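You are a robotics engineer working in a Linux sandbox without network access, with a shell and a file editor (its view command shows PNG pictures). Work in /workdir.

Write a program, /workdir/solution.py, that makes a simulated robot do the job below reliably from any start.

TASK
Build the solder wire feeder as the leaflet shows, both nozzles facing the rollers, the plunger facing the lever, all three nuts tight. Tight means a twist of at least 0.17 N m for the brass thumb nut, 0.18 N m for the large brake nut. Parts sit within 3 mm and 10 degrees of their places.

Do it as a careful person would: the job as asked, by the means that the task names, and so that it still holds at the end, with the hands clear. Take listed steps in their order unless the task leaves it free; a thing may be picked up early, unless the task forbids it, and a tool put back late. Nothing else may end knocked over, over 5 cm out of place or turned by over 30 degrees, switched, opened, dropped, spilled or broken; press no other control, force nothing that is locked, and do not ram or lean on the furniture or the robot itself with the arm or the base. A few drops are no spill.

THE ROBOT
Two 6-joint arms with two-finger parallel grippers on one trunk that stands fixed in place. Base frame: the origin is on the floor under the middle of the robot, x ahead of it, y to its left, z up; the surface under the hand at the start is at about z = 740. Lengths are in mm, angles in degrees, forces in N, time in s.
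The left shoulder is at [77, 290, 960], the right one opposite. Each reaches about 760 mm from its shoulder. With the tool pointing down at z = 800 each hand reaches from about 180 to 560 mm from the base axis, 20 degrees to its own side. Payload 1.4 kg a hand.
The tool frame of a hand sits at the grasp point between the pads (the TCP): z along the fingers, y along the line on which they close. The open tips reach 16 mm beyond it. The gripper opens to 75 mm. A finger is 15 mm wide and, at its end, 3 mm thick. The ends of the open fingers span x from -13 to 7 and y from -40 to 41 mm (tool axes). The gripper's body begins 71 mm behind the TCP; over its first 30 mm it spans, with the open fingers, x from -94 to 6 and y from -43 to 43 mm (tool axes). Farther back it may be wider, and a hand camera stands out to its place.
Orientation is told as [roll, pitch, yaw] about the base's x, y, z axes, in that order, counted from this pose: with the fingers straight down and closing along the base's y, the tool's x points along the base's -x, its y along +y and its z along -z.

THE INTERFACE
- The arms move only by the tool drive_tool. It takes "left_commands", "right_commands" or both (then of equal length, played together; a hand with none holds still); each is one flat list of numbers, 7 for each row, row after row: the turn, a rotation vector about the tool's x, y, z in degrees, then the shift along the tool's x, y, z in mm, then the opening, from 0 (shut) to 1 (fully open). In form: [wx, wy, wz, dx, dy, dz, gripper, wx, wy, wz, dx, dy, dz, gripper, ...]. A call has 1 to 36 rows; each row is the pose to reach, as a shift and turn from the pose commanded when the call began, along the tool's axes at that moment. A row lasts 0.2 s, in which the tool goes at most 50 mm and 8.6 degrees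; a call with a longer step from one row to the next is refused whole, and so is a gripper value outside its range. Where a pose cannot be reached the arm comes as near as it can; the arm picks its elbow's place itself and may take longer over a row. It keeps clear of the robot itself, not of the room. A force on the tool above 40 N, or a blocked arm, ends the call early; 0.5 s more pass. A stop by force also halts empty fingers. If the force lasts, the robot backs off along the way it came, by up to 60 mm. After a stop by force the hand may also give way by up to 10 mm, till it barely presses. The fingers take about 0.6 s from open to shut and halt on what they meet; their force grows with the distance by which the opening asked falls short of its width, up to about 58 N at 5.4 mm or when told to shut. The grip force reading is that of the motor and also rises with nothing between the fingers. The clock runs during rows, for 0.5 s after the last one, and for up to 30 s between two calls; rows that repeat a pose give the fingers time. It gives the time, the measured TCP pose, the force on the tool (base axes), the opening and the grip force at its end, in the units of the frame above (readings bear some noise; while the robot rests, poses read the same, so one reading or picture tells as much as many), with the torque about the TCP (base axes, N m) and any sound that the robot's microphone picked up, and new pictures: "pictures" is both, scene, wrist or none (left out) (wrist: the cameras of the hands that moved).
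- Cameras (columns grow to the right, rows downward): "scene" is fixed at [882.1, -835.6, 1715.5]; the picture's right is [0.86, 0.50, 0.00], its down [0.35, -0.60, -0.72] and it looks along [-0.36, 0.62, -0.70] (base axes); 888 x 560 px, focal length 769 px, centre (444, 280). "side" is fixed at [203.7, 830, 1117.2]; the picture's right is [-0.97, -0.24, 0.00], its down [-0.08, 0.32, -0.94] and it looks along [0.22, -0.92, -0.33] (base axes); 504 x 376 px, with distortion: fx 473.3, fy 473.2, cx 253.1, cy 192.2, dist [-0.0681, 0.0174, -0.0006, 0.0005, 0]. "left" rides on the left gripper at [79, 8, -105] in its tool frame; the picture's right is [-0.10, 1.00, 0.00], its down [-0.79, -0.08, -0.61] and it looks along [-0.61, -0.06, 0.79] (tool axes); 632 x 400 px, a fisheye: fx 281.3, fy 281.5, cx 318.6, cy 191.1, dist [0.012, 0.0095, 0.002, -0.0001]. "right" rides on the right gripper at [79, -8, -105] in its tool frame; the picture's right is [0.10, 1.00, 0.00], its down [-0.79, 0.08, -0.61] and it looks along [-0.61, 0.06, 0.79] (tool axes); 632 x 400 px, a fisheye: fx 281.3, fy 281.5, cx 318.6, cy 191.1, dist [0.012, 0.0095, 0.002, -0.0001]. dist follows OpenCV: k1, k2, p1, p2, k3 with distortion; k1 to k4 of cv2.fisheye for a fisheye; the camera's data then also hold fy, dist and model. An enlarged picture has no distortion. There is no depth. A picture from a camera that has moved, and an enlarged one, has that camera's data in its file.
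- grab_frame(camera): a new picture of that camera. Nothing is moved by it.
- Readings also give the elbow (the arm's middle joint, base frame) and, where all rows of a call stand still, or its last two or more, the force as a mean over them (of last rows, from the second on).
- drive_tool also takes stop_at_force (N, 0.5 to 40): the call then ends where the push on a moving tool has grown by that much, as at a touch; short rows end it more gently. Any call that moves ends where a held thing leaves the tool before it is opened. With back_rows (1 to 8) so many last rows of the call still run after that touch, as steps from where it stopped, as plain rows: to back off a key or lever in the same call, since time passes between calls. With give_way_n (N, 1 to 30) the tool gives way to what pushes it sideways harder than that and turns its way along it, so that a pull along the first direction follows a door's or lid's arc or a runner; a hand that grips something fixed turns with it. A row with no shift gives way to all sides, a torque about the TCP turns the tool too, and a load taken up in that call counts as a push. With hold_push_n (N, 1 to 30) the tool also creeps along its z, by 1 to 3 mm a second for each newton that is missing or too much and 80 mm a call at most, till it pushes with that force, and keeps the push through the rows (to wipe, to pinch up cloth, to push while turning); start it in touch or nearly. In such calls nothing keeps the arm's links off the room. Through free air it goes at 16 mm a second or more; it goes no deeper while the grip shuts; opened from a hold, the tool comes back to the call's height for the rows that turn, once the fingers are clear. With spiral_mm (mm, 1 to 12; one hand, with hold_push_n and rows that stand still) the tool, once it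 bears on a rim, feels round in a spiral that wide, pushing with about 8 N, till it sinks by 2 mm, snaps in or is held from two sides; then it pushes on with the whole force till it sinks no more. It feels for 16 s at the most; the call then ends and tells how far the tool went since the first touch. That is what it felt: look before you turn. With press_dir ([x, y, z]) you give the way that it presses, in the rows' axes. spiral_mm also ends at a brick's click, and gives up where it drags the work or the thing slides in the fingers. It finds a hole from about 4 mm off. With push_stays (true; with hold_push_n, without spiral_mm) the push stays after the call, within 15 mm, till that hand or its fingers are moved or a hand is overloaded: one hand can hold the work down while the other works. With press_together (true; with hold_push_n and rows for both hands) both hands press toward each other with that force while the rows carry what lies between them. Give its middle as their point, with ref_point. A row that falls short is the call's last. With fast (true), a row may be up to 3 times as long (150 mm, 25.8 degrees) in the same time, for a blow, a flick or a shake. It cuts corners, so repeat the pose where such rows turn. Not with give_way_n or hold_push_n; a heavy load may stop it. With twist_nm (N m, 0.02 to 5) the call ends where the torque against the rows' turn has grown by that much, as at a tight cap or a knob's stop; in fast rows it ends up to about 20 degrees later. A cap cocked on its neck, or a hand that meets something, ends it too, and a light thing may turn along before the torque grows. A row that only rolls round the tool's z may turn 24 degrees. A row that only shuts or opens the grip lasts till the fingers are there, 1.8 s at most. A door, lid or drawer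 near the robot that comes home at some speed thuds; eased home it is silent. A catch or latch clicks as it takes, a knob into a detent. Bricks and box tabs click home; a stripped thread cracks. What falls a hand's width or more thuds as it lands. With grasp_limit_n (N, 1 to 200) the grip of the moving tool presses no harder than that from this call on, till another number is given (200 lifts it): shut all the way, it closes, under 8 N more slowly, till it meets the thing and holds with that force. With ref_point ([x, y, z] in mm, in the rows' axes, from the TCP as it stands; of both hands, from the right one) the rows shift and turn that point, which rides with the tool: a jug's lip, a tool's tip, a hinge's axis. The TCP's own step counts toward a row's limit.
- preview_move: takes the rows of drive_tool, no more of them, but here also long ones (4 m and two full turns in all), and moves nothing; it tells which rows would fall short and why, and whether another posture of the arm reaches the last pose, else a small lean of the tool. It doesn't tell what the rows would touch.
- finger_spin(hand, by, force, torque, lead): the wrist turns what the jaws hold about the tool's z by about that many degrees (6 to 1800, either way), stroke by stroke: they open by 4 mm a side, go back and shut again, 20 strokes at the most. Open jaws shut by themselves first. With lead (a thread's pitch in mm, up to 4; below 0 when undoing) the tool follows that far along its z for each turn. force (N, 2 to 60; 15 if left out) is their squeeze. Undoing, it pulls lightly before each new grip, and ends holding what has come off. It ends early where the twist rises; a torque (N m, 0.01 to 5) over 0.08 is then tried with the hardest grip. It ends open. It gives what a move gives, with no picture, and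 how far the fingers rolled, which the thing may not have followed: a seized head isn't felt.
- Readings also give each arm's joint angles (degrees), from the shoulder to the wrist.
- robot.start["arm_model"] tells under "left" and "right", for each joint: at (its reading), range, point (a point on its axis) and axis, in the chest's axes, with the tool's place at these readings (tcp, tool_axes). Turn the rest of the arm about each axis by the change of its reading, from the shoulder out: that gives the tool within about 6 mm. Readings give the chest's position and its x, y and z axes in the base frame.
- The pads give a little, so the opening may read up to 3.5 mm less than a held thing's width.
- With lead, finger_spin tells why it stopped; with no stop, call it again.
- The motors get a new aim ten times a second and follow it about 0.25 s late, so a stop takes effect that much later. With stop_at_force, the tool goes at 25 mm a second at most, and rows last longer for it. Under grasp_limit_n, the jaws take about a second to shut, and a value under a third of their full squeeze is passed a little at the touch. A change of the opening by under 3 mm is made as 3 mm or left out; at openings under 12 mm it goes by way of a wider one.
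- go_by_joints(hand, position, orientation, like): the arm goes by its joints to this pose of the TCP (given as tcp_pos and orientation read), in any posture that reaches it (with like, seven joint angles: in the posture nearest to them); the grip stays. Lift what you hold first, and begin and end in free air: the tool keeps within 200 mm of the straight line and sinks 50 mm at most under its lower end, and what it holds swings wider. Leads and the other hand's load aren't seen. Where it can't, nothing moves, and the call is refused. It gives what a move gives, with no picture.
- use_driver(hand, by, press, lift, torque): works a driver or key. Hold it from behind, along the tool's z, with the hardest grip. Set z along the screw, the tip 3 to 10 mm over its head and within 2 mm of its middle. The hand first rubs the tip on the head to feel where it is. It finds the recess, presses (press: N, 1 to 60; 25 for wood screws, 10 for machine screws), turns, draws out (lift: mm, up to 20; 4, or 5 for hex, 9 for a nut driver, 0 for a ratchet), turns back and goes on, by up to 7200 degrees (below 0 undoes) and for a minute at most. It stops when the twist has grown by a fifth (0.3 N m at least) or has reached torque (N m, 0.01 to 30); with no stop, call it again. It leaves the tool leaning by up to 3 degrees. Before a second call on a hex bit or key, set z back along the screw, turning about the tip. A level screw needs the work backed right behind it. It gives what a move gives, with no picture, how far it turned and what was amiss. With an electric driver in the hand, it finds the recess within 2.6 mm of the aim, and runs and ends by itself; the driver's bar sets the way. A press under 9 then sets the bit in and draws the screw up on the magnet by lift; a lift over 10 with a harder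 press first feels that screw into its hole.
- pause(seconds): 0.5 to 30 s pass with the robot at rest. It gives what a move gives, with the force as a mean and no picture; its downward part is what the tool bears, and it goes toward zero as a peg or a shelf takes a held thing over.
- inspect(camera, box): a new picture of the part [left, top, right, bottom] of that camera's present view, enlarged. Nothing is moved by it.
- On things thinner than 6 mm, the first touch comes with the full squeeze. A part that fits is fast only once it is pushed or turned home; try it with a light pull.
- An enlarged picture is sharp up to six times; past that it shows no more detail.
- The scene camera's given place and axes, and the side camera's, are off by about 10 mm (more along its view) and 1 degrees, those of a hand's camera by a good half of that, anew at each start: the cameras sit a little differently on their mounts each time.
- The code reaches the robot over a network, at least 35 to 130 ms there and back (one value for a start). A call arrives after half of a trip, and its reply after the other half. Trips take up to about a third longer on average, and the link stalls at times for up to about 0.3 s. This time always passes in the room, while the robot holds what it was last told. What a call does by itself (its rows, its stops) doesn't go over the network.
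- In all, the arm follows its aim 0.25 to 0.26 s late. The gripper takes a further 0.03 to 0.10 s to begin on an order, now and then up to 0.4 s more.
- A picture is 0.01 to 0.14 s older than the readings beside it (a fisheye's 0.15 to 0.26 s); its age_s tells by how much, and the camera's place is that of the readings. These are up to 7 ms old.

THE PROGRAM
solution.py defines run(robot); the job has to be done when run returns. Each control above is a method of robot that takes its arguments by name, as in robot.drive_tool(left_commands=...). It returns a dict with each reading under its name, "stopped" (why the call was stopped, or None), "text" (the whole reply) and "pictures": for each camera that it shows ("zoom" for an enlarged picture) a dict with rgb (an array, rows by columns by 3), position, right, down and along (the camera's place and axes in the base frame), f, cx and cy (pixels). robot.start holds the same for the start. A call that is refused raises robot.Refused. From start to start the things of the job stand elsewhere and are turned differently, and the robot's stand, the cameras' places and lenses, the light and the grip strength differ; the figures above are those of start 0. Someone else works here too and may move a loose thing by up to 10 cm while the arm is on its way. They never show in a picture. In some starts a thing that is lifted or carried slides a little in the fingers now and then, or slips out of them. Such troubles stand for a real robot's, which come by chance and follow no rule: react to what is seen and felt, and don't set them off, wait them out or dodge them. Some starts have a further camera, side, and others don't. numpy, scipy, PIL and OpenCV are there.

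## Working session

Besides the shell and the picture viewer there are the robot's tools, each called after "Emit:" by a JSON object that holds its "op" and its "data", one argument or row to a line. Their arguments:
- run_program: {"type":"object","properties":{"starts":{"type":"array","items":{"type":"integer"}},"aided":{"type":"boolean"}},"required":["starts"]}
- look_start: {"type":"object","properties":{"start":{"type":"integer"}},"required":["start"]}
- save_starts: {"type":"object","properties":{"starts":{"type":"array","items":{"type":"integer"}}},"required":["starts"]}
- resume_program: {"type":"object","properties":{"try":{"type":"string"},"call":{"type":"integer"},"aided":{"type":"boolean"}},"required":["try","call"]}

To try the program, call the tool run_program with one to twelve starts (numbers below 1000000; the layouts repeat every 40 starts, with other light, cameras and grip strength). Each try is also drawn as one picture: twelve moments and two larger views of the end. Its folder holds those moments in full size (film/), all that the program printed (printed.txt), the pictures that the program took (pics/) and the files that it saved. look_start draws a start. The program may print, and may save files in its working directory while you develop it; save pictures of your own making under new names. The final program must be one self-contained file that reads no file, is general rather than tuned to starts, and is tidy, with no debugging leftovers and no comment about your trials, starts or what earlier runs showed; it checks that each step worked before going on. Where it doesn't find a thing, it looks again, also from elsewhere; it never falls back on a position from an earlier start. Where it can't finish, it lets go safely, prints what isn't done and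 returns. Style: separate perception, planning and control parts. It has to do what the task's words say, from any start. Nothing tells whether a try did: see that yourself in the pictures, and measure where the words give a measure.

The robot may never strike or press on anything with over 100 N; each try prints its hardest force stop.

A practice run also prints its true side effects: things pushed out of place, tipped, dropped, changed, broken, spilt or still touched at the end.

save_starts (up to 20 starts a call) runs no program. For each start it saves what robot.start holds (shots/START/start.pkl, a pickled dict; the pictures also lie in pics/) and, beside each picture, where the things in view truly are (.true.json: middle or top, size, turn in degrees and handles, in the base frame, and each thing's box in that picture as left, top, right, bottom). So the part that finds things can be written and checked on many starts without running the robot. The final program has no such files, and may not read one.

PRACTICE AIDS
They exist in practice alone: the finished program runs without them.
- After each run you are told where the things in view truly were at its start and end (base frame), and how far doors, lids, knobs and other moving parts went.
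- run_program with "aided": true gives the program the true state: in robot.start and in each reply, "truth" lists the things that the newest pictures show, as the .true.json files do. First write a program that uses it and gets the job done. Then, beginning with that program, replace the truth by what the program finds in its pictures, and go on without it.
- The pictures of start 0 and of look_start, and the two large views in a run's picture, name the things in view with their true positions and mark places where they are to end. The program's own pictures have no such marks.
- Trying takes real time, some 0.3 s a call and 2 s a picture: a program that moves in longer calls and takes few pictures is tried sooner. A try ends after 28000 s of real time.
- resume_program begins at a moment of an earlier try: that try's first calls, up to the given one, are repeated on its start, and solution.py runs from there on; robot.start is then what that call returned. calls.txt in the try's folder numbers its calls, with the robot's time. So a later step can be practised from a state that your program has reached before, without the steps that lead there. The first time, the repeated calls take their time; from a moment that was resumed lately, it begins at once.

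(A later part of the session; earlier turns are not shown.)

```bash
cd /workdir; cat src/f_planning.py
```

```text
# =============================================================================
# Planning: views, grips, and the way of a part to its seat
# =============================================================================

CRUISE = DECK + 85          # height of the fingertips, or of what they hold, on the way
FALLEN = 30                 # tilt beyond which a part has to be stood up again
TILTS = (-10, 0, 10, 20, 30, 38, 46)
FINGERTIP = np.array([2.0, 0.0, 16.0])
SIGHT_LINE = np.linspace((90, 0, -85), (26, 0, -10), 16)


def view_pose(arm, point, distance, turn=0.0):
    """A tool pose from which the camera sees a point clear of the fingers, as steeply as a bent arm allows."""
    target = apply(arm.mount, distance * np.array([0, -0.32, 0.947]))
    for share, tilt in itertools.product((1, 0.75, 0.5, 0), (0, 8, 16, 24, 32, 40)):
        tool = shift(*point) @ pointing(bearing(arm.side, point) + share * turn, tilt) @ shift(*-target)
        tool[0, 3], tool[2, 3] = max(tool[0, 3], 230), max(tool[2, 3], CRUISE + 20)
        if arm.room_at(tool) > 3 and arm.joints_for(tool)[2] > STRETCHED - 10 and tool[0, 3] < 500:
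            break
    return tool


def park_pose(arm):
    return shift(*shoulder(arm.side)) @ rot_z(50 * arm.side) @ shift(260, 0, 20) @ DOWN


@cache
def hand_points(opening):
    """Points on the fingers' ends, and on the rest of the hand."""
    levels, backs, thicknesses = np.array(FINGER_SECTIONS)[::-1].T

    def finger(heights, step):
        return [(x, side * (opening / 2 + share * np.interp(z, levels, thicknesses)), z)
                for z in heights for back in [np.interp(z, levels, backs)]
                for x in np.linspace(back, 6.7, int((6.7 - back) / step) + 2) for share in (0.3, 1) for side in (1, -1)]

    palm = itertools.product(range(-94, 7, 12), range(-48, 49, 12), [-66])
    camera = itertools.product((68, 80, 92, 104), range(-24, 25, 12), (-132, -96))
    return np.array(finger(np.arange(16, -12, -3.0), 4)), np.array([*finger(range(-14, -60, -8), 10), *palm, *camera])


class Terrain:
    """A map of heights. Beyond the known things, where the leaflet stands, it rises steeply."""

    CORNER = np.array([0, -800])

    def __init__(self, world, without=None):
        patches = [(BEAM.points[:, 2].max() + 6, BEAM.points)]
        if world.cover_rests is not None:
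            patches += [(COVER_RESTS + bar.points[:, 2].max(), apply(world.cover_rests, bar.points))
                        for bar in RESTS.solids]
        for thing in world.standing():
            solids = [apply(world.pose(thing), solid.points) for solid in thing.shape.solids]
            patches += [(TABLE if thing is without else points[:, 2].max(), points) for points in solids]
        beyond = np.ones((1600, 1000), np.uint8)
        self._fill(beyond, np.vstack([block((0, 400), (-800, 800), (0, 1))] + [points for _, points in patches]), 0)
        heights = TABLE + 2 * np.maximum(cv2.distanceTransform(beyond, cv2.DIST_L2, 5) - 22, 0)
        floors = [apply(world.pose(tray), block((-113, 113), (-88, 88), (0, 1))) for tray in world.trays if tray.known]
        for top, points in sorted(patches, key=lambda patch: patch[0]):
            while floors and top > TABLE + TRAY.top + 1.5:
                self._fill(heights, floors.pop(), TRAY_FLOOR)
            self._fill(heights, points, top)
        self.tight, self.roomy = (cv2.dilate(heights, cv2.getStructuringElement(cv2.MORPH_ELLIPSE, (size, size)))
                                  for size in (3, 13))

    def _cells(self, points):
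        return np.clip(np.rint(points[..., :2] - self.CORNER), 0, (999, 1599)).astype(np.int32)

    def _fill(self, layer, points, value):
        cv2.fillConvexPoly(layer, cv2.convexHull(self._cells(points)), float(value))

    def headroom(self, layer, points):
        cells = self._cells(points)
        return (points[..., 2] - layer[cells[..., 1], cells[..., 0]]).min(-1)

    def raised(self, shape, pose):
        """A pose, lifted out of the floor where it was seen too low."""
        cells = self._cells(apply(pose, shape.points))
        return shift(z=max(self.tight[cells[:, 1], cells[:, 0]].min() - shape.lowest(pose), 0)) @ pose

    def hand_cost(self, tools, opening):
        """Nothing for a hand well clear of all, a little for a tight spot, infinite for a collision."""
        ends, rest = hand_points(opening)
        costs = [np.zeros(0)]
        for first in range(0, len(tools), 1000):
            low, high, sight = (apply(tools[first:first + 1000], points) for points in (ends, rest, SIGHT_LINE))
            free = (self.headroom(self.tight, low) > 0.4) & (self.headroom(self.roomy, high) > 4)
            tight = np.clip(0.1 * (1 - self.headroom(self.roomy, low)), 0, 0.5)
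            blind = np.clip(-0.04 * self.headroom(self.tight, sight), 0, 0.8)
            blind += np.clip(-0.1 * self.headroom(self.roomy, sight[:, :8]), 0, 2.5)
            costs.append(np.where(free, tight + blind, np.inf))
        return np.concatenate(costs)


@dataclass(eq=False)
class Grip:
    """A way to hold a part."""
    tool: np.ndarray            # in the part's frame
    width: float
    cost: float
    release: np.ndarray = None  # for turning a part over: the tool as it lets go, in the frame of the part at rest

    @property
    def lean(self):
        """The part's pose as it is let go, from its pose at rest."""
        return np.eye(4) if self.release is None else self.release @ inv(self.tool)


def grips(width, tip, yaws=(0,), x=0.0, roll=0.0, cost=0.0):
    """Grips of one width, the fingertips at a height on the part, with every tilt of the hand."""
    return [Grip(rot_z(yaw) @ shift(x, 0, tip + 4.6 * abs(np.sin(np.radians(tilt)))) @ rot_x(roll) @ pointing(0, tilt)
                 @ shift(*-FINGERTIP), width, cost + ((tilt - 8) / 36) ** 2) for yaw in yaws for tilt in TILTS]


def turning_grips(width, height, axes=np.eye(4)):
    """Grips from all round a line through a part: the y of axes, at a height.

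    Near the table the hand tilts by less than a quarter turn, so a part is let go with a lean and settles by itself.
    """
    def tool(side, angle):
        return shift(z=height) @ axes @ pointing(side, angle) @ shift(*-FINGERTIP) @ shift(z=1.2)

    return [Grip(tool(side, face + tilt), width, 1 + abs(lean) / 12, tool(side, face + tilt + lean))
            for side in (0, 180) for face in range(0, 360, 90)
            for tilt, lean in ((0, 0), (22, 0), (-33, -12), (45, 12))]


# Height of the fingertips' middle on the cover, roll about its length, cost.
COVER_GRIPS = [(-4, 0, 0), (0.8, 0, 0.5)] + [
    (tip, side * roll, cost) for side in (1, -1)
    for tip, roll, cost in ((-4.6, 6, 0.3), (-4.6, 11, 0.9), (-1.2, 6, 1.5), (-3.7, 11, 1.7), (-6.3, 16, 2))]
GRIPS = {
    DRIVE: grips(28, 2.5, range(0, 90, 15)),
    LEVER: grips(13.6, 2) + grips(6, 10.5, range(0, 180, 15), cost=0.5),
    SPRING: grips(14, 10.5, (0, 180)) + grips(22, 10.5, (90, 270), cost=0.1),
    PINCH: grips(27, 2.5),
    GUIDE: grips(12, 10.5, (0, 180)) + grips(12, 13, (0, 180), cost=0.1) + grips(12, 15, (0, 180), cost=0.2),
    SLEEVE: grips(15, 11),
    COVER: [grip for x in (0, -20, -68) for tip, roll, cost in COVER_GRIPS
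            for grip in grips(56, tip, x=x, roll=roll, cost=cost - x / 120)],
    BRASS_NUT: grips(25, 5),
    DISC: grips(40, 2),
    SPOOL: grips(52, 18),
    COLLAR: grips(22, 2),
    BRAKE_NUT: grips(34, 5),
}
TURNING_GRIPS = {
    DRIVE: turning_grips(28, 7) + turning_grips(28, 7, rot_z(45)) + turning_grips(14, 7, rot_x(90)),
    LEVER: turning_grips(6, 15, rot_z(90)),
    SPRING: turning_grips(14, 14) + turning_grips(22, 10, rot_z(90)) + turning_grips(20, 10, rot_x(90)),
    GUIDE: turning_grips(12, 11) + turning_grips(22, 11, rot_x(90)),
    COVER: [],
    **{kind: turning_grips(GRIPS[kind][0].width, height) + turning_grips(kind.top, kind.top / 2, rot_x(90))[::16]
       for kind, height in ((PINCH, 7), (SLEEVE, 13.5), (BRASS_NUT, 9.5), (DISC, 5.5), (SPOOL, 27), (COLLAR, 5.5),
                            (BRAKE_NUT, 9.5))},
}


def posture_cost(arm, terrain, tools, opening):
    """How awkward each tool pose is, with the way straight up from it; infinite where it cannot be had."""
    costs, steep = np.full(len(tools), np.inf), tools[:, 2, 2] < -0.55
    tools, lifted = tools[steep], tools[steep]
    lifted[:, 2, 3] = np.maximum(tools[:, 2, 3] + 30, (tools[:, 2, 3] > DECK + 10) * (DECK + 88))
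    room = np.minimum(arm.room_at(tools), arm.room_at(lifted))
    elbow, roll = arm.joints_for(tools)[:, [2, 5]].T
    cost = (0.8 * np.clip(1 - room / 14, 0, 1) ** 2 + 1.2 * np.clip((STRETCHED - elbow) / 22, 0, 1) ** 2
            + 0.2 * (roll / 100) ** 2)
    cost[room < 2] = np.inf
    cost[room >= 2] += terrain.hand_cost(tools[room >= 2], opening)
    costs[steep] = cost
    return costs


def likenesses(kind):
    """The turns that leave a part the same."""
    return rot_z(np.arange(0, 360, kind.symmetry or 10))


def alike(pose, model, kind):
    """A part's pose, turned to that one of its like poses which is nearest to the model."""
    turn = yaw_of(inv(pose) @ model)
    return pose @ rot_z(turn - wrap(turn, kind.symmetry) if kind.symmetry else turn)


def resting_places(world, terrain, kind, fallen):
    """Poses on the bare table and in the trays where a part can be set down to be taken anew."""
    room = cv2.distanceTransform(world.bare.astype(np.uint8), cv2.DIST_L2, 3) * 5
    spots = [spot for spot in world.ground[::8, ::8][room[::8, ::8] > 35] if 220 < spot[0] < 520 and abs(spot[1]) < 260]
    for tray in world.trays:
        if tray.known:
            spots += [(*apply(world.pose(tray), (x, y, 0))[:2], TRAY_FLOOR) for x in (-60, 0, 60) for y in (-45, 0, 45)]
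    yaws = np.arange(0, 360 if fallen else kind.symmetry or 1, 15 if kind is COVER else 30)
    places = np.array([shift(*spot) @ rot_z(yaw) for spot in spots for yaw in yaws]).reshape(-1, 4, 4)
    size = np.maximum(kind.shape.points[:, :2].max(0), fallen * 18) + 8
    floor = np.array(list(itertools.product(*[np.linspace(-s, s, int(s / 4) + 2) for s in size], [1.0])))
    places = places[terrain.headroom(terrain.roomy, apply(places, floor)) > 0]
    steady = np.array([lie for lie in kind.lies if abs(wrap(tilt_of(lie), 90)) < 1])
    return (places[:, None] @ steady).reshape(-1, 4, 4) if fallen else places


@dataclass(eq=False)
class Leg:
    """One carry of a part. Of the part's like poses, start and end are those that suit the grip."""
    arm: "Arm"
    grip: Grip
    start: np.ndarray
    end: np.ndarray
    opening: float              # of the jaws on their way down to the part
    final: bool
    cost: float


def widest_opening(terrain, tool, width):
    """How wide the jaws can open round a part and still be clear of its neighbours."""
    return width + next((room for room in (20, 16) if terrain.hand_cost(tool[None], width + 1.4 * room)[0] < 9), 13)


def plan_leg(world, terrain, thing, step, pose):
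    """The first carry on the cheapest way of a part from a pose to its seat, by way of resting places if need be."""
    kind, turns, fallen, leg = thing.kind, likenesses(thing.kind), tilt_of(pose) > FALLEN, None
    options = list(itertools.product(world.arms, GRIPS[kind] + (TURNING_GRIPS[kind] if fallen else [])))

    def costs_at(places, arm, grip, tool):
        cost = posture_cost(arm, terrain, (places[:, None] @ (turns @ tool)).reshape(-1, 4, 4), grip.width + 7)
        return cost.reshape(len(places), -1) + 1 + grip.cost / 2 + 0.3 * thing.carries[arm, grip]

    places = np.array([terrain.raised(kind.shape, pose), world.pose(world.housing) @ step.seat])
    for staged in (False, True):
        if staged:
            places = np.vstack([places, resting_places(world, terrain, kind, fallen)])
        take = np.array([costs_at(places, arm, grip, grip.tool).min(1) for arm, grip in options])
        leave = take.copy()
        for row, (arm, grip) in zip(leave, options):
            if grip.release is not None:
                row[:], row[1] = costs_at(places, arm, grip, grip.release).min(1), np.inf
        to_go = np.where(np.arange(len(places)) == 1, 0, np.inf)
        for _ in range(5):
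            to_go[2:] = (take + (leave + to_go).min(1)[:, None]).min(0)[2:]
        total = take[:, :1] + leave + to_go
        option, place = np.unravel_index(total.argmin(), total.shape)
        if np.isfinite(total.min()):
            arm, grip = options[option]
            start, end = (places[k] @ turns[costs_at(places[[k]], arm, grip, tool).argmin()]
                          for k, tool in ((0, grip.tool), (place, grip.lean @ grip.tool)))
            opening = widest_opening(terrain, start @ grip.tool, grip.width)
            leg = Leg(arm, grip, start, end, opening, place == 1, total.min())
        if total.min() < 4 or np.isinf(take[:, :2]).all(0).any():
            break
    return leg


def plan_put_back(world, leg, thing):
    """Where to set down a part that sits badly in the fingers: if it can be, where it came from."""
    terrain = Terrain(world, thing)
    places = np.vstack([leg.start[None], resting_places(world, terrain, thing.kind, tilt_of(leg.start) > FALLEN)])
    poses = (places[:, None] @ likenesses(thing.kind)).reshape(-1, 4, 4)
    cost = posture_cost(leg.arm, terrain, poses @ inv(leg.arm.grasp), leg.grip.width + 7)
    return poses[(cost + norm((poses - leg.start)[:, :3, 3], axis=1) / 300).argmin()]


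@dataclass(eq=False)
class Pull:
    """A stroke of the shut fingers, from the tool pose start to end, that leaves a part at outcome."""
    arm: "Arm"
    start: np.ndarray
    end: np.ndarray
    outcome: np.ndarray
    cost: float


def hook_poses(arm, edge, way):
    """Tool poses at which the shut fingers, going one way, just touch the cover's top edge."""
    tools = np.array([pointing(bearing(arm.side, edge), lean) @ rot_z(spin)
                      for lean in (20, 28, 35, 41, 46, 50, 54) for spin in (-105, -80, -45, 0, 45, 80, 105)])
    for tool, points in zip(tools, apply(tools, hand_points(0)[0])):
        level = points[:, 2].min() + min(edge[2] - TABLE - 1, 10)
        points = points[points[:, 2] <= level]
        tool[:3, 3] = edge - (*points[(points @ way).argmax(), :2], level)
    return tools


def plan_pull(world, terrain, thing, step):
    """How to swing one end of a cover that is out of reach toward the robot, about the rest under its other end."""
    pose, crowded, pulls = alike(world.pose(thing), rot_z(-90), COVER), Terrain(world), []
    on_rests = COVER.shape.lowest(pose) > TABLE + 6
    for end, angle in itertools.product((1, -1), range(5, 31, 5)):
        pivot = apply(pose, (-42 * end, 0, 0))
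        outcome = shift(*pivot) @ rot_z(-angle * end) @ shift(*-pivot) @ pose
        if terrain.headroom(terrain.tight, apply(outcome, COVER.shape.samples[:, :3]) * (1, 1, 0)) < -COVER_RESTS - 3:
            continue
        leg = plan_leg(world, terrain, thing, step, outcome)
        risk = 0.8 + angle / 40 + on_rests * max(abs((inv(world.cover_rests) @ outcome)[1, 3]) - 15, 0)
        before, after = (apply(p, (64 * end, 28, COVER.top)) for p in (pose, outcome))
        for arm in world.arms if leg else ():
            tools = hook_poses(arm, before, after - before)
            starts = shift(*8 * levelled(pose)[:3, 1]) @ tools
            ends = shift(*after - before) @ shift(z=3 * on_rests) @ tools
            cost = posture_cost(arm, crowded, starts, 0) + posture_cost(arm, terrain, ends, 0)
            best = cost.argmin()
            if np.isfinite(cost[best]):
                pulls.append(Pull(arm, starts[best], ends[best], outcome, leg.cost + risk + cost[best] / 3))
    return min(pulls, key=lambda pull: pull.cost, default=None)


@dataclass(eq=False)
class Stroke:
    """How a hand turns a nut: from the nut's pose start, clockwise by span."""
    arm: "Arm"
    grip: Grip
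    start: np.ndarray
    span: float
    worth: float


def free_turn(arm, terrain, pose, tool, opening, least_elbow=0):
    """For each 5 degrees of a clockwise turn from a pose: how much farther the hand can go on from there."""
    poses = pose @ rot_z(-np.arange(0, 360, 5))
    free = np.isfinite(posture_cost(arm, terrain, poses @ tool, opening))
    free &= (arm.room_at(poses @ tool) > 5) & (arm.joints_for(poses @ tool)[:, 2] > least_elbow)
    return poses, 5 * np.array([max(np.roll(free, -k).argmin() - 1, 0) for k in range(len(free))])


def plan_stroke(world, thing, step):
    """A long stroke with an upright hand, if it can be without stretching the arm."""
    terrain, seat, strokes = Terrain(world, thing), world.pose(world.housing) @ step.seat, []
    for arm, grip in itertools.product(world.arms, GRIPS[thing.kind]):
        for least_elbow, worth in ((STRETCHED, 1), (STRETCHED - 4, 0.7), (STRETCHED - 10, 0.3), (0, 0.15)):
            poses, spans = free_turn(arm, terrain, seat, grip.tool, grip.width + 12, least_elbow)
            worth *= spans.max() / (1 + grip.cost + thing.strokes[arm, grip])
            worth -= norm((arm.tool - seat)[:3, 3]) / 30
            if spans.max() >= 20:
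                strokes.append(Stroke(arm, grip, poses[spans.argmax()], spans.max(), worth))
    return max(strokes, key=lambda stroke: stroke.worth, default=None)


def swing(side, start, goal):
    """Tool poses, one a row, along an arc about the shoulder; the arm gathers speed and eases out."""
    def coordinates(tool):
        x, y, z = apply(tool, np.negative(HAND)) - shoulder(side)
        heading = np.degrees(np.arctan2(y, x))
        turn = Rotation.from_matrix((rot_z(-heading) @ tool @ DOWN)[:3, :3])
        return np.r_[heading, np.hypot(x, y), z, turn.as_euler("xyz", degrees=True)]

    def pose(heading, out, z, roll, pitch, yaw):
        return (shift(*shoulder(side)) @ rot_z(heading) @ shift(out, 0, z)
                @ rot_z(yaw) @ rot_y(pitch) @ rot_x(roll) @ DOWN @ shift(*HAND))

    first, last = coordinates(start), coordinates(goal)
    rough = np.array([pose(*row) for row in np.linspace(first, last, 11)])
    steps = to_twist(inv(rough[:-1]) @ rough[1:])
    count = int(10 * max(norm(steps[:, :3], axis=1).max() / 35, norm(steps[:, 3:], axis=1).max() / 6.3)) + 1
    rows = np.arange(1, count + 4)
    speeds = np.minimum(1, np.minimum(rows / 2, rows[::-1] / 5))
    return [pose(*first + share * (last - first)) for share in np.cumsum(speeds) / speeds.sum()]
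```

```bash
cd /workdir; cat src/h_skills.py
```

```text
# =============================================================================
# Control: the job
# =============================================================================

# How far a part may sit from where it is thought to in the fingers: along and about the tool's axes.
FRESH_GRASP = (1.2, 0.5, 1.2, 1, 1.5, 2)
SAME_GRASP = (0.4, 0.3, 0.4, 0.1, 0.15, 0.1)
LIGHT_GRIP, FULL_GRIP = 25, 200     # limits of the squeeze, N
SNUG, TIGHT = 0.15, 0.45            # twist readings, N m: the twist asked, with room for the joints' friction


class Fitter:
    """Does the job with one arm at a time, the other parked."""

    def __init__(self, robot):
        self.arms = [Arm(robot, "left"), Arm(robot, "right")]
        self.world = World(self.arms)
        self.parked = set()
        self.leg = None             # the latest carry
        self.interrupted = False    # the latest action broke off, so a hand may be down among the things or shut

    def use(self, arm):
        """Clear the way for one arm."""
        for other in set(self.arms) - self.parked - {arm}:
            other.travel(park_pose(other), rest=0)
        self.parked = set(self.arms) - {arm}

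    # ----- finding things

    def view(self, arm, point, distance, turn=0.0):
        self.use(arm)
        arm.travel(view_pose(arm, np.array([*point[:2], COVER_RESTS]), distance, turn), jaws=arm.FULL_OPENING)

    def look_around(self, arm, wanted):
        picture = arm.look(np.array([(-0.55, -0.3, 1), (0.55, -0.3, 1)]))
        self.world.discover(arm, picture, [thing for thing in wanted if not thing.known])
        self.world.map_ground(arm, picture)

    def search(self, thing, *likely):
        """Look for a thing from one place after another: at the likely points, then ever farther from the first."""
        grid = itertools.product((330, 480, 620), (-400, -200, 0, 200, 400))
        points = [*likely, *sorted(grid, key=lambda point: norm(np.subtract(point, likely[0])))]
        for point, turn in itertools.product(points, (0, 45)):
            if thing.known:
                return
            arm = self.arms[0 if point[1] >= 0 else 1]
            self.view(arm, point, 340, turn * arm.side)
            self.look_around(arm, self.world.things if self.world.housing.known else [thing])
            if thing.known and thing.may_have_fallen:
                self.view(arm, self.world.pose(thing)[:2, 3], 260, 20 * arm.side)
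                if self.world.sight(arm, thing) is None:
                    thing.lose()
        if not thing.known:
            raise Failure(f"the {thing.kind.name} is nowhere to be seen")

    def calibrate(self, arm, knows_mount):
        """Look at the housing from side after side, till it is seen just where the arm's readings put it."""
        world = self.world
        for views, turn in enumerate((-65, 65, -35, 35, 0, -55, 55, 0)):
            self.view(arm, world.pose(world.housing)[:2, 3], 270, turn * arm.side)
            knows_mount = knows_mount or world.sight_fingers(arm)
            expected = inv(arm.camera) @ world.pose(world.housing)
            seen = world.sight_housing(arm)
            error = np.inf if seen is None else norm(to_twist(inv(arm.camera @ expected) @ seen) * (1, 1, 1, 3, 3, 3))
            note("calibrate", arm.name, error, arm.joints.round(), arm.errors[:6])
            if views and error < 5.5:
                return

    def survey(self):
        """Find the housing, calibrate each arm on it, then find the trays and all parts."""
        world = self.world
        for arm, tray in zip(self.arms, world.trays):
            middle = world.pose(world.housing)[:2, 3] if world.housing.known else (400, 0)
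            self.view(arm, middle, 380)
            knows_mount = world.sight_fingers(arm)
            if world.housing.known:
                world.sight_housing(arm)
            else:
                self.look_around(arm, [world.housing])
            self.search(world.housing, middle)
            self.calibrate(arm, knows_mount)
            self.view(arm, (350, 130 * arm.side), 380)
            self.look_around(arm, [])
            self.view(arm, (490, 320 * arm.side), 400)
            self.look_around(arm, [tray])
            if tray.known:
                self.view(arm, world.pose(tray)[:2, 3], 340)
            self.look_around(arm, [tray] + [part for part in world.parts if part.kind is not COVER])
        trays = [world.pose(tray)[:2, 3] for tray in world.trays if tray.known]
        for part in sorted(world.parts, key=lambda part: part.kind is not COVER):
            self.search(part, *(trays if trays and part.kind is not COVER else [(600, 0)]))
        return True

    # ----- carrying

    def find_again(self, arm, thing, expected):
        """A part's pose as the arm sees it now, if it still lies where the plan has it."""
        seen = self.world.sight(arm, thing)
        if seen is None:
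            thing.lose()
            raise Setback(f"the {thing.kind.name} is not where it was")
        seen = alike(seen, expected, thing.kind)
        if norm(to_twist(inv(expected) @ seen)) > 14 or tilt_of(seen @ inv(expected)) > 5:
            raise Setback(f"the {thing.kind.name} does not lie as expected")
        return seen

    def reach_down(self, arm, goal, depth):
        """Line the fingers up just over a part, then lower them by depth along its sides."""
        arm.glide(shift(z=depth + 5) @ goal, pace=5)
        arm.settle(shift(z=depth + 5) @ goal, 2.5)
        if arm.glide(goal, pace=4, touch=14) and (arm.tool - goal)[2, 3] > 3:
            raise Setback("the fingers met something on their way down")

    def pull(self, pull, thing):
        """Hook the cover by its far edge and draw it nearer, unless the close view calls for a new plan."""
        arm, expected = pull.arm, self.world.pose(thing)
        self.use(arm)
        arm.travel(shift(z=30) @ pull.start, jaws=0)
        offset = shift(*(self.find_again(arm, thing, expected) - expected)[:3, 3])
        if norm((self.world.pose(thing) - expected)[:3, 3]) > 4:
            return
        thing.moved = True
        self.reach_down(arm, offset @ pull.start, 10)
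        note("hook", to_twist(inv(arm.tool) @ offset @ pull.start))
        arm.glide(offset @ pull.end, pace=2, free=False)
        note("hook end", (arm.tool - offset @ pull.end)[:3, 3])
        self.world.put(thing, pull.outcome, 4, 1, 6)
        arm.glide(shift(*0.2 * (pull.start - pull.end)[:3, 3]) @ shift(z=6) @ arm.tool, shift(z=30) @ arm.tool, pace=4)
        if self.world.sight(arm, thing) is None:
            thing.lose()
        note("pulled", to_twist(inv(pull.outcome) @ alike(self.world.pose(thing), pull.outcome, COVER)))

    def pick(self, leg, thing):
        """Take a part up, and see how it sits in the fingers."""
        arm, kind = leg.arm, thing.kind
        self.use(arm)
        depth = apply(leg.start, kind.shape.points)[:, 2].max() - arm.underside(leg.start @ leg.grip.tool, leg.opening)
        arm.travel(shift(z=depth + 18) @ leg.start @ leg.grip.tool, jaws=leg.opening)
        seen = self.find_again(arm, thing, leg.start)
        self.reach_down(arm, seen @ leg.grip.tool, depth)
        note("reached", to_twist(inv(arm.tool) @ seen @ leg.grip.tool))
        seen = self.find_again(arm, thing, seen)
        note("seen", to_twist(inv(arm.tool) @ seen @ leg.grip.tool))
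        arm.settle(seen @ leg.grip.tool, 1.6, 5)
        grasp, thing.moved = inv(arm.tool) @ seen, True
        arm.set_jaws(0, 3, grasp_limit_n=FULL_GRIP)
        note("closed", to_twist(grasp @ leg.grip.tool), arm.opening, arm.force)
        if not arm.is_shut_on(leg.grip.width):
            raise Setback(f"the fingers did not close on the {kind.name}")
        arm.held, arm.grasp = thing, shift(y=-(grasp @ leg.grip.tool)[1, 3]) @ grasp
        arm.glide(shift(z=28) @ arm.tool)
        if arm.opening < 2 or not self.world.sight_held(arm, FRESH_GRASP):
            raise Setback(f"the {kind.name} did not come up in the fingers")
        note("grasp", to_twist(leg.grip.tool @ arm.grasp))

    def let_go(self, arm, room=8):
        arm.set_jaws(arm.opening + room, 2)
        arm.held = None
        arm.glide(shift(z=30) @ arm.tool, pace=6)

    def set_down(self, arm, pose, lean=np.eye(4)):
        """Put the held part down so that it comes to rest at a pose; with a lean, it settles the last of the way."""
        shape = arm.held.shape
        release = shift(z=shape.lowest(pose) - shape.lowest(pose @ lean)) @ pose @ lean
        arm.travel(shift(z=20) @ release @ inv(arm.grasp))
        self.world.sight_held(arm, SAME_GRASP)
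        arm.glide(shift(z=-2.5) @ release @ inv(arm.grasp), pace=3, free=False)
        note("set down", to_twist(inv(release) @ arm.tool @ arm.grasp), arm.force)
        self.world.put(arm.held, pose, 2, 1, 2)
        self.let_go(arm, 12)

    # ----- fitting

    def sight_housing(self, arm):
        housing = self.world.sight_housing(arm)
        if housing is None:
            self.world.housing.lose()
            raise Setback("the housing is not where it was")
        return housing

    def sight_seat(self, leg, step):
        """The seat of the held part as the arm sees it now."""
        arm, world = leg.arm, self.world
        housing = self.sight_housing(arm)
        if not world.sight_held(arm, SAME_GRASP):
            raise Setback(f"the {step.kind.name} is not in the fingers as it was")
        slide = to_twist(arm.grasp @ leg.grip.tool)
        if norm(slide[:3]) > 7 or norm(slide[3:]) > 15:
            raise Setback(f"the {step.kind.name} has slid in the fingers")
        seat = alike(housing @ step.seat, leg.end, step.kind)
        note("seat", to_twist(inv(seat) @ arm.tool @ arm.grasp), "slide", slide)
        return seat

    def misplacement(self, leg, step):
        """How far the held part is seen to be beside its seat, and above it."""
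        seat = self.sight_seat(leg, step)
        pose = inv(seat) @ leg.arm.tool @ leg.arm.grasp
        return norm(pose[:2, 3]), apply(pose, step.kind.holes)[:, 2].max()

    def thread_on(self, leg, step, seat):
        """Lower the held part onto the tips of its pins. Tells whether they went in."""
        arm, tips = leg.arm, shift(z=step.entry) @ seat @ inv(leg.arm.grasp)
        arm.settle(shift(z=3) @ tips, 1.5, 2)
        if norm((arm.tool - tips)[:2, 3]) > 4:
            return False
        arm.glide(shift(z=-4.5 if step.pitch else -6) @ tips, pace=2.5, free=False)
        note("plunge", to_twist(inv(seat @ shift(z=step.entry)) @ arm.tool @ arm.grasp), arm.force)
        if (tips - arm.tool)[2, 3] < (1 if step.pitch else 2.5):
            return False
        beside, above = self.misplacement(leg, step)
        note("CONTACT", step.kind.name, beside, above - step.entry)
        return step.entry - above > (max(0.6, beside - 0.3) if step.pitch else 3)

    def push_home(self, leg, step, seat):
        """Slide the held part down its pins. Tells whether it got to its seat."""
        arm = leg.arm
        for _ in range(3):
            arm.glide(shift(z=-2) @ seat @ inv(arm.grasp), pace=3, free=False, touch=10)
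            note("down", to_twist(inv(seat) @ arm.tool @ arm.grasp), arm.force)
            if (arm.tool @ arm.grasp - seat)[2, 3] < 1.5:
                break
        beside, above = self.misplacement(leg, step)
        note("BOTTOM", step.kind.name, beside, above)
        return beside < 3 and above < 2

    def start_thread(self, leg, step, seat):
        """Turn a nut that sits on the tip of its stud till the thread holds it. Tells whether it does."""
        arm, pose = leg.arm, shift(z=step.entry - 4) @ seat
        terrain = Terrain(self.world, arm.held)
        span = np.clip(free_turn(arm, terrain, pose, inv(arm.grasp), leg.grip.width + 8)[1][0], 20, 120)
        arm.held.seat = step.seat
        self.turn(arm, pose, inv(arm.grasp), 0, span, 8, free=False)
        beside, above = self.misplacement(leg, step)
        note("STARTED", step.kind.name, span, beside, above - step.entry)
        if step.entry - above > beside - 1.3:
            return True
        self.turn(arm, pose, inv(arm.grasp), span, -10, 8, free=False)
        arm.held.seat = None
        return False

    def insert(self, leg, thing, step):
        """Put the held part in its place, trying anew where it lands on top of its pins."""
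        arm, finish = leg.arm, self.start_thread if step.pitch else self.push_home
        arm.travel(shift(z=step.entry + 19) @ leg.end @ inv(arm.grasp))
        seat = self.sight_seat(leg, step)
        for attempt in range(20):
            arm.glide(shift(z=step.entry + 3) @ seat @ inv(arm.grasp), pace=4)
            aside = apply(rot_z(137 * attempt), (np.clip(0.25 * (attempt - 3), 0, 1.6), 0, 0))
            seat = shift(*aside) @ self.sight_seat(leg, step)
            if self.thread_on(leg, step, seat) and finish(leg, step, seat):
                note("INSERTED", step.kind.name, attempt + 1)
                thing.seat = step.seat
                self.let_go(arm)
                arm.set_jaws(60)
                return self.check_seated(arm, thing, step)
        raise Setback(f"the {step.kind.name} does not go onto its place")

    def check_seated(self, arm, thing, step):
        """See that a part is on its seat, or how high a nut is on its thread. In doubt, more views decide."""
        right, wrong = [], []
        for turn in (None, 0, -60, 60):
            if turn is not None:
                self.view(arm, self.world.pose(thing)[:2, 3], 270, turn)
            seen = self.world.sight_seated(arm, thing, step.seat, step.entry + 1)
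            if seen is None:
                continue
            error = to_twist(inv(step.seat) @ alike(seen, step.seat, step.kind))
            note("seated", error, "eye", apply(inv(self.world.pose(thing)), arm.camera[:3, 3]))
            sits = norm(error[:2]) < 3 and error[2] < (step.entry if step.pitch else 2) and norm(error[3:]) < 7
            (right if sits else wrong).append(seen)
            if len(right) > len(wrong):
                thing.seat = shift(z=error[2] if error[2] > 2 else 0) @ step.seat
                return
            if len(wrong) == 2:
                break
        if len(wrong) > len(right):
            self.world.put(thing, self.world.pose(self.world.housing) @ wrong[-1], 1, 1, 2)
        elif not right:
            self.sight_housing(arm)
            self.world.put(thing, self.world.pose(thing), 1, 1, 1)
            thing.lose()
        raise Setback(f"the {step.kind.name} is not seen to sit right")

    # ----- nuts

    def turn(self, arm, pose, tool, start, end, pace, **options):
        """Take the hand round a nut's axis, clockwise from one angle to another; more slowly the more it is tilted."""
        pace = min(pace, 170 / max(180 - tilt_of(tool), 1))
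        angles = np.linspace(start, end, int(abs(end - start) / pace) + 2)[1:]
        return arm.follow(arm.joints_for(pose @ rot_z(-angles) @ tool), fast=pace > 8, **options)

    def tighten(self, arm, pose, tool, span):
        """Turn on with a hard grip, little by little. Tells whether the twist got high enough."""
        arm.set_jaws(0, grasp_limit_n=FULL_GRIP)
        angle = 0
        while angle < min(span, 90):
            step = np.clip((TIGHT - arm.torque[2]) / 0.04, 3, 9)
            self.turn(arm, pose, tool, angle, angle + step, 5, free=False)
            angle += step
            note("tighten", angle, arm.torque, arm.force, arm.opening)
            if arm.torque[2] > TIGHT:
                return True
        return False

    def screw_down(self, stroke, thing, step):
        """Spin a started nut down with a light grip, stroke by stroke, and tighten it when it is snug."""
        arm, tool, wide = stroke.arm, stroke.grip.tool, stroke.grip.width + 12
        note("stroke", arm.name, stroke.span, 180 - tilt_of(tool))
        self.use(arm)
        arm.travel(shift(z=step.entry + 28) @ stroke.start @ tool, jaws=wide)
        seat = alike(self.sight_housing(arm) @ step.seat, stroke.start, step.kind)
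        height, snug, tight = (thing.seat - step.seat)[2, 3], False, False
        self.reach_down(arm, shift(z=height) @ seat @ tool, 12)
        while height > -3:
            pose = shift(z=max(height, 0)) @ seat
            arm.settle(pose @ tool, 2.2, 2)
            if snug or height < -1:
                snug, tight = False, self.tighten(arm, pose, tool, stroke.span)
            else:
                arm.set_jaws(0, grasp_limit_n=LIGHT_GRIP)
                snug = self.turn(arm, pose, tool, 0, stroke.span, 21, free=False, rest=0, twist_nm=SNUG)
            turned = wrap(-yaw_of(inv(pose) @ arm.tool @ inv(tool)) - 120) + 120
            note("turned", turned, height, bool(snug), arm.torque, arm.opening, (arm.tool - pose @ rot_z(-turned) @ tool)[:3, 3])
            if not arm.is_shut_on(stroke.grip.width):
                raise Setback(f"the fingers have lost the {step.kind.name}")
            if tight:
                self.let_go(arm, 12)
                return self.check_seated(arm, thing, step)
            height -= step.pitch * max(turned, 30) / 360
            thing.seat = shift(z=max(height, 0)) @ step.seat
            arm.set_jaws(wide)
            self.turn(arm, shift(z=max(height, 0)) @ seat, tool, turned, 0, 21)
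        raise Setback(f"the {step.kind.name} does not get tight")

    # ----- the leaflet

    def carry(self, thing, step):
        """Bring a loose part to its seat, or one stage nearer to it."""
        world, terrain = self.world, Terrain(self.world, thing)
        leg = plan_leg(world, terrain, thing, step, world.pose(thing))
        pull = plan_pull(world, terrain, thing, step) if thing.kind is COVER else None
        note("leg", leg, *((pull.arm.name, pull.cost) if pull else ()))
        if pull and not (leg and leg.cost < pull.cost):
            return self.pull(pull, thing)
        if leg is None:
            thing.lose()
            raise Setback(f"no hand can take the {thing.kind.name} where it lies")
        self.leg = leg
        thing.carries[leg.arm, leg.grip] += 1
        self.pick(leg, thing)
        if leg.final:
            self.insert(leg, thing, step)
        else:
            self.set_down(leg.arm, leg.end, leg.grip.lean)

    def fasten(self, thing, step):
        """Screw a started nut tight, with the hand that is best placed for it."""
        stroke = plan_stroke(self.world, thing, step)
        if stroke is None:
            raise Failure(f"no hand can turn the {step.kind.name}")
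        thing.strokes[stroke.arm, stroke.grip] += 1
        self.screw_down(stroke, thing, step)

    def advance(self, thing, step):
        """Do what a part needs next. Tells whether it is fitted."""
        for wanted in (self.world.housing, thing):
            self.search(wanted, self.world.pose(wanted)[:2, 3])
        if thing.seat is None:
            self.carry(thing, step)
        else:
            self.check_seated(self.leg.arm, thing, step)
        if thing.seat is not None and step.pitch:
            self.fasten(thing, step)
        return thing.seat is not None and np.allclose(thing.seat, step.seat)

    def recover(self):
        """Empty the hands and lift them after a setback. A part that is on its thread or caught stays where it is."""
        for arm in self.arms:
            thing = arm.held
            loose = thing and thing.seat is None
            if loose and arm.opening > 2 and arm.stops < 2:
                self.set_down(arm, plan_put_back(self.world, self.leg, thing))
            elif arm not in self.parked:
                if loose:
                    self.world.put(thing, arm.tool @ arm.grasp, 1, 1, 1)
                self.let_go(arm)
            if loose:
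                thing.lose()

    def persist(self, action, tries):
        """Repeat an action till it tells that it is done, recovering from each setback."""
        for _ in range(tries):
            try:
                if self.interrupted:
                    self.recover()
                self.interrupted = True
                done, self.interrupted = action(), False
                if done:
                    return
            except Setback as setback:
                print(f"Setback: {setback}.")
        raise Failure("too many setbacks")

    def fit(self, step):
        thing = next(part for part in self.world.parts if part.kind is step.kind and not part.done)
        self.persist(lambda: self.advance(thing, step), 20)
        self.world.finish(thing)

    def withdraw(self):
        """Park both hands clear of the feeder."""
        self.use(None)
        return True


def run(robot):
    """Build the feeder; if that cannot be finished, let go and tell what is left."""
    fitter = Fitter(robot)
    try:
        try:
            fitter.persist(fitter.survey, 3)
            for step in LEAFLET:
                fitter.fit(step)
        finally:
            fitter.persist(fitter.withdraw, 4)
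    except Failure as failure:
        print(f"Stopped: {failure}.")
    left = [part.kind.name for part in fitter.world.parts if not part.done]
    print(f"Not fitted: {', '.join(left)}." if left else "The feeder is built and its three nuts are tight.")
```

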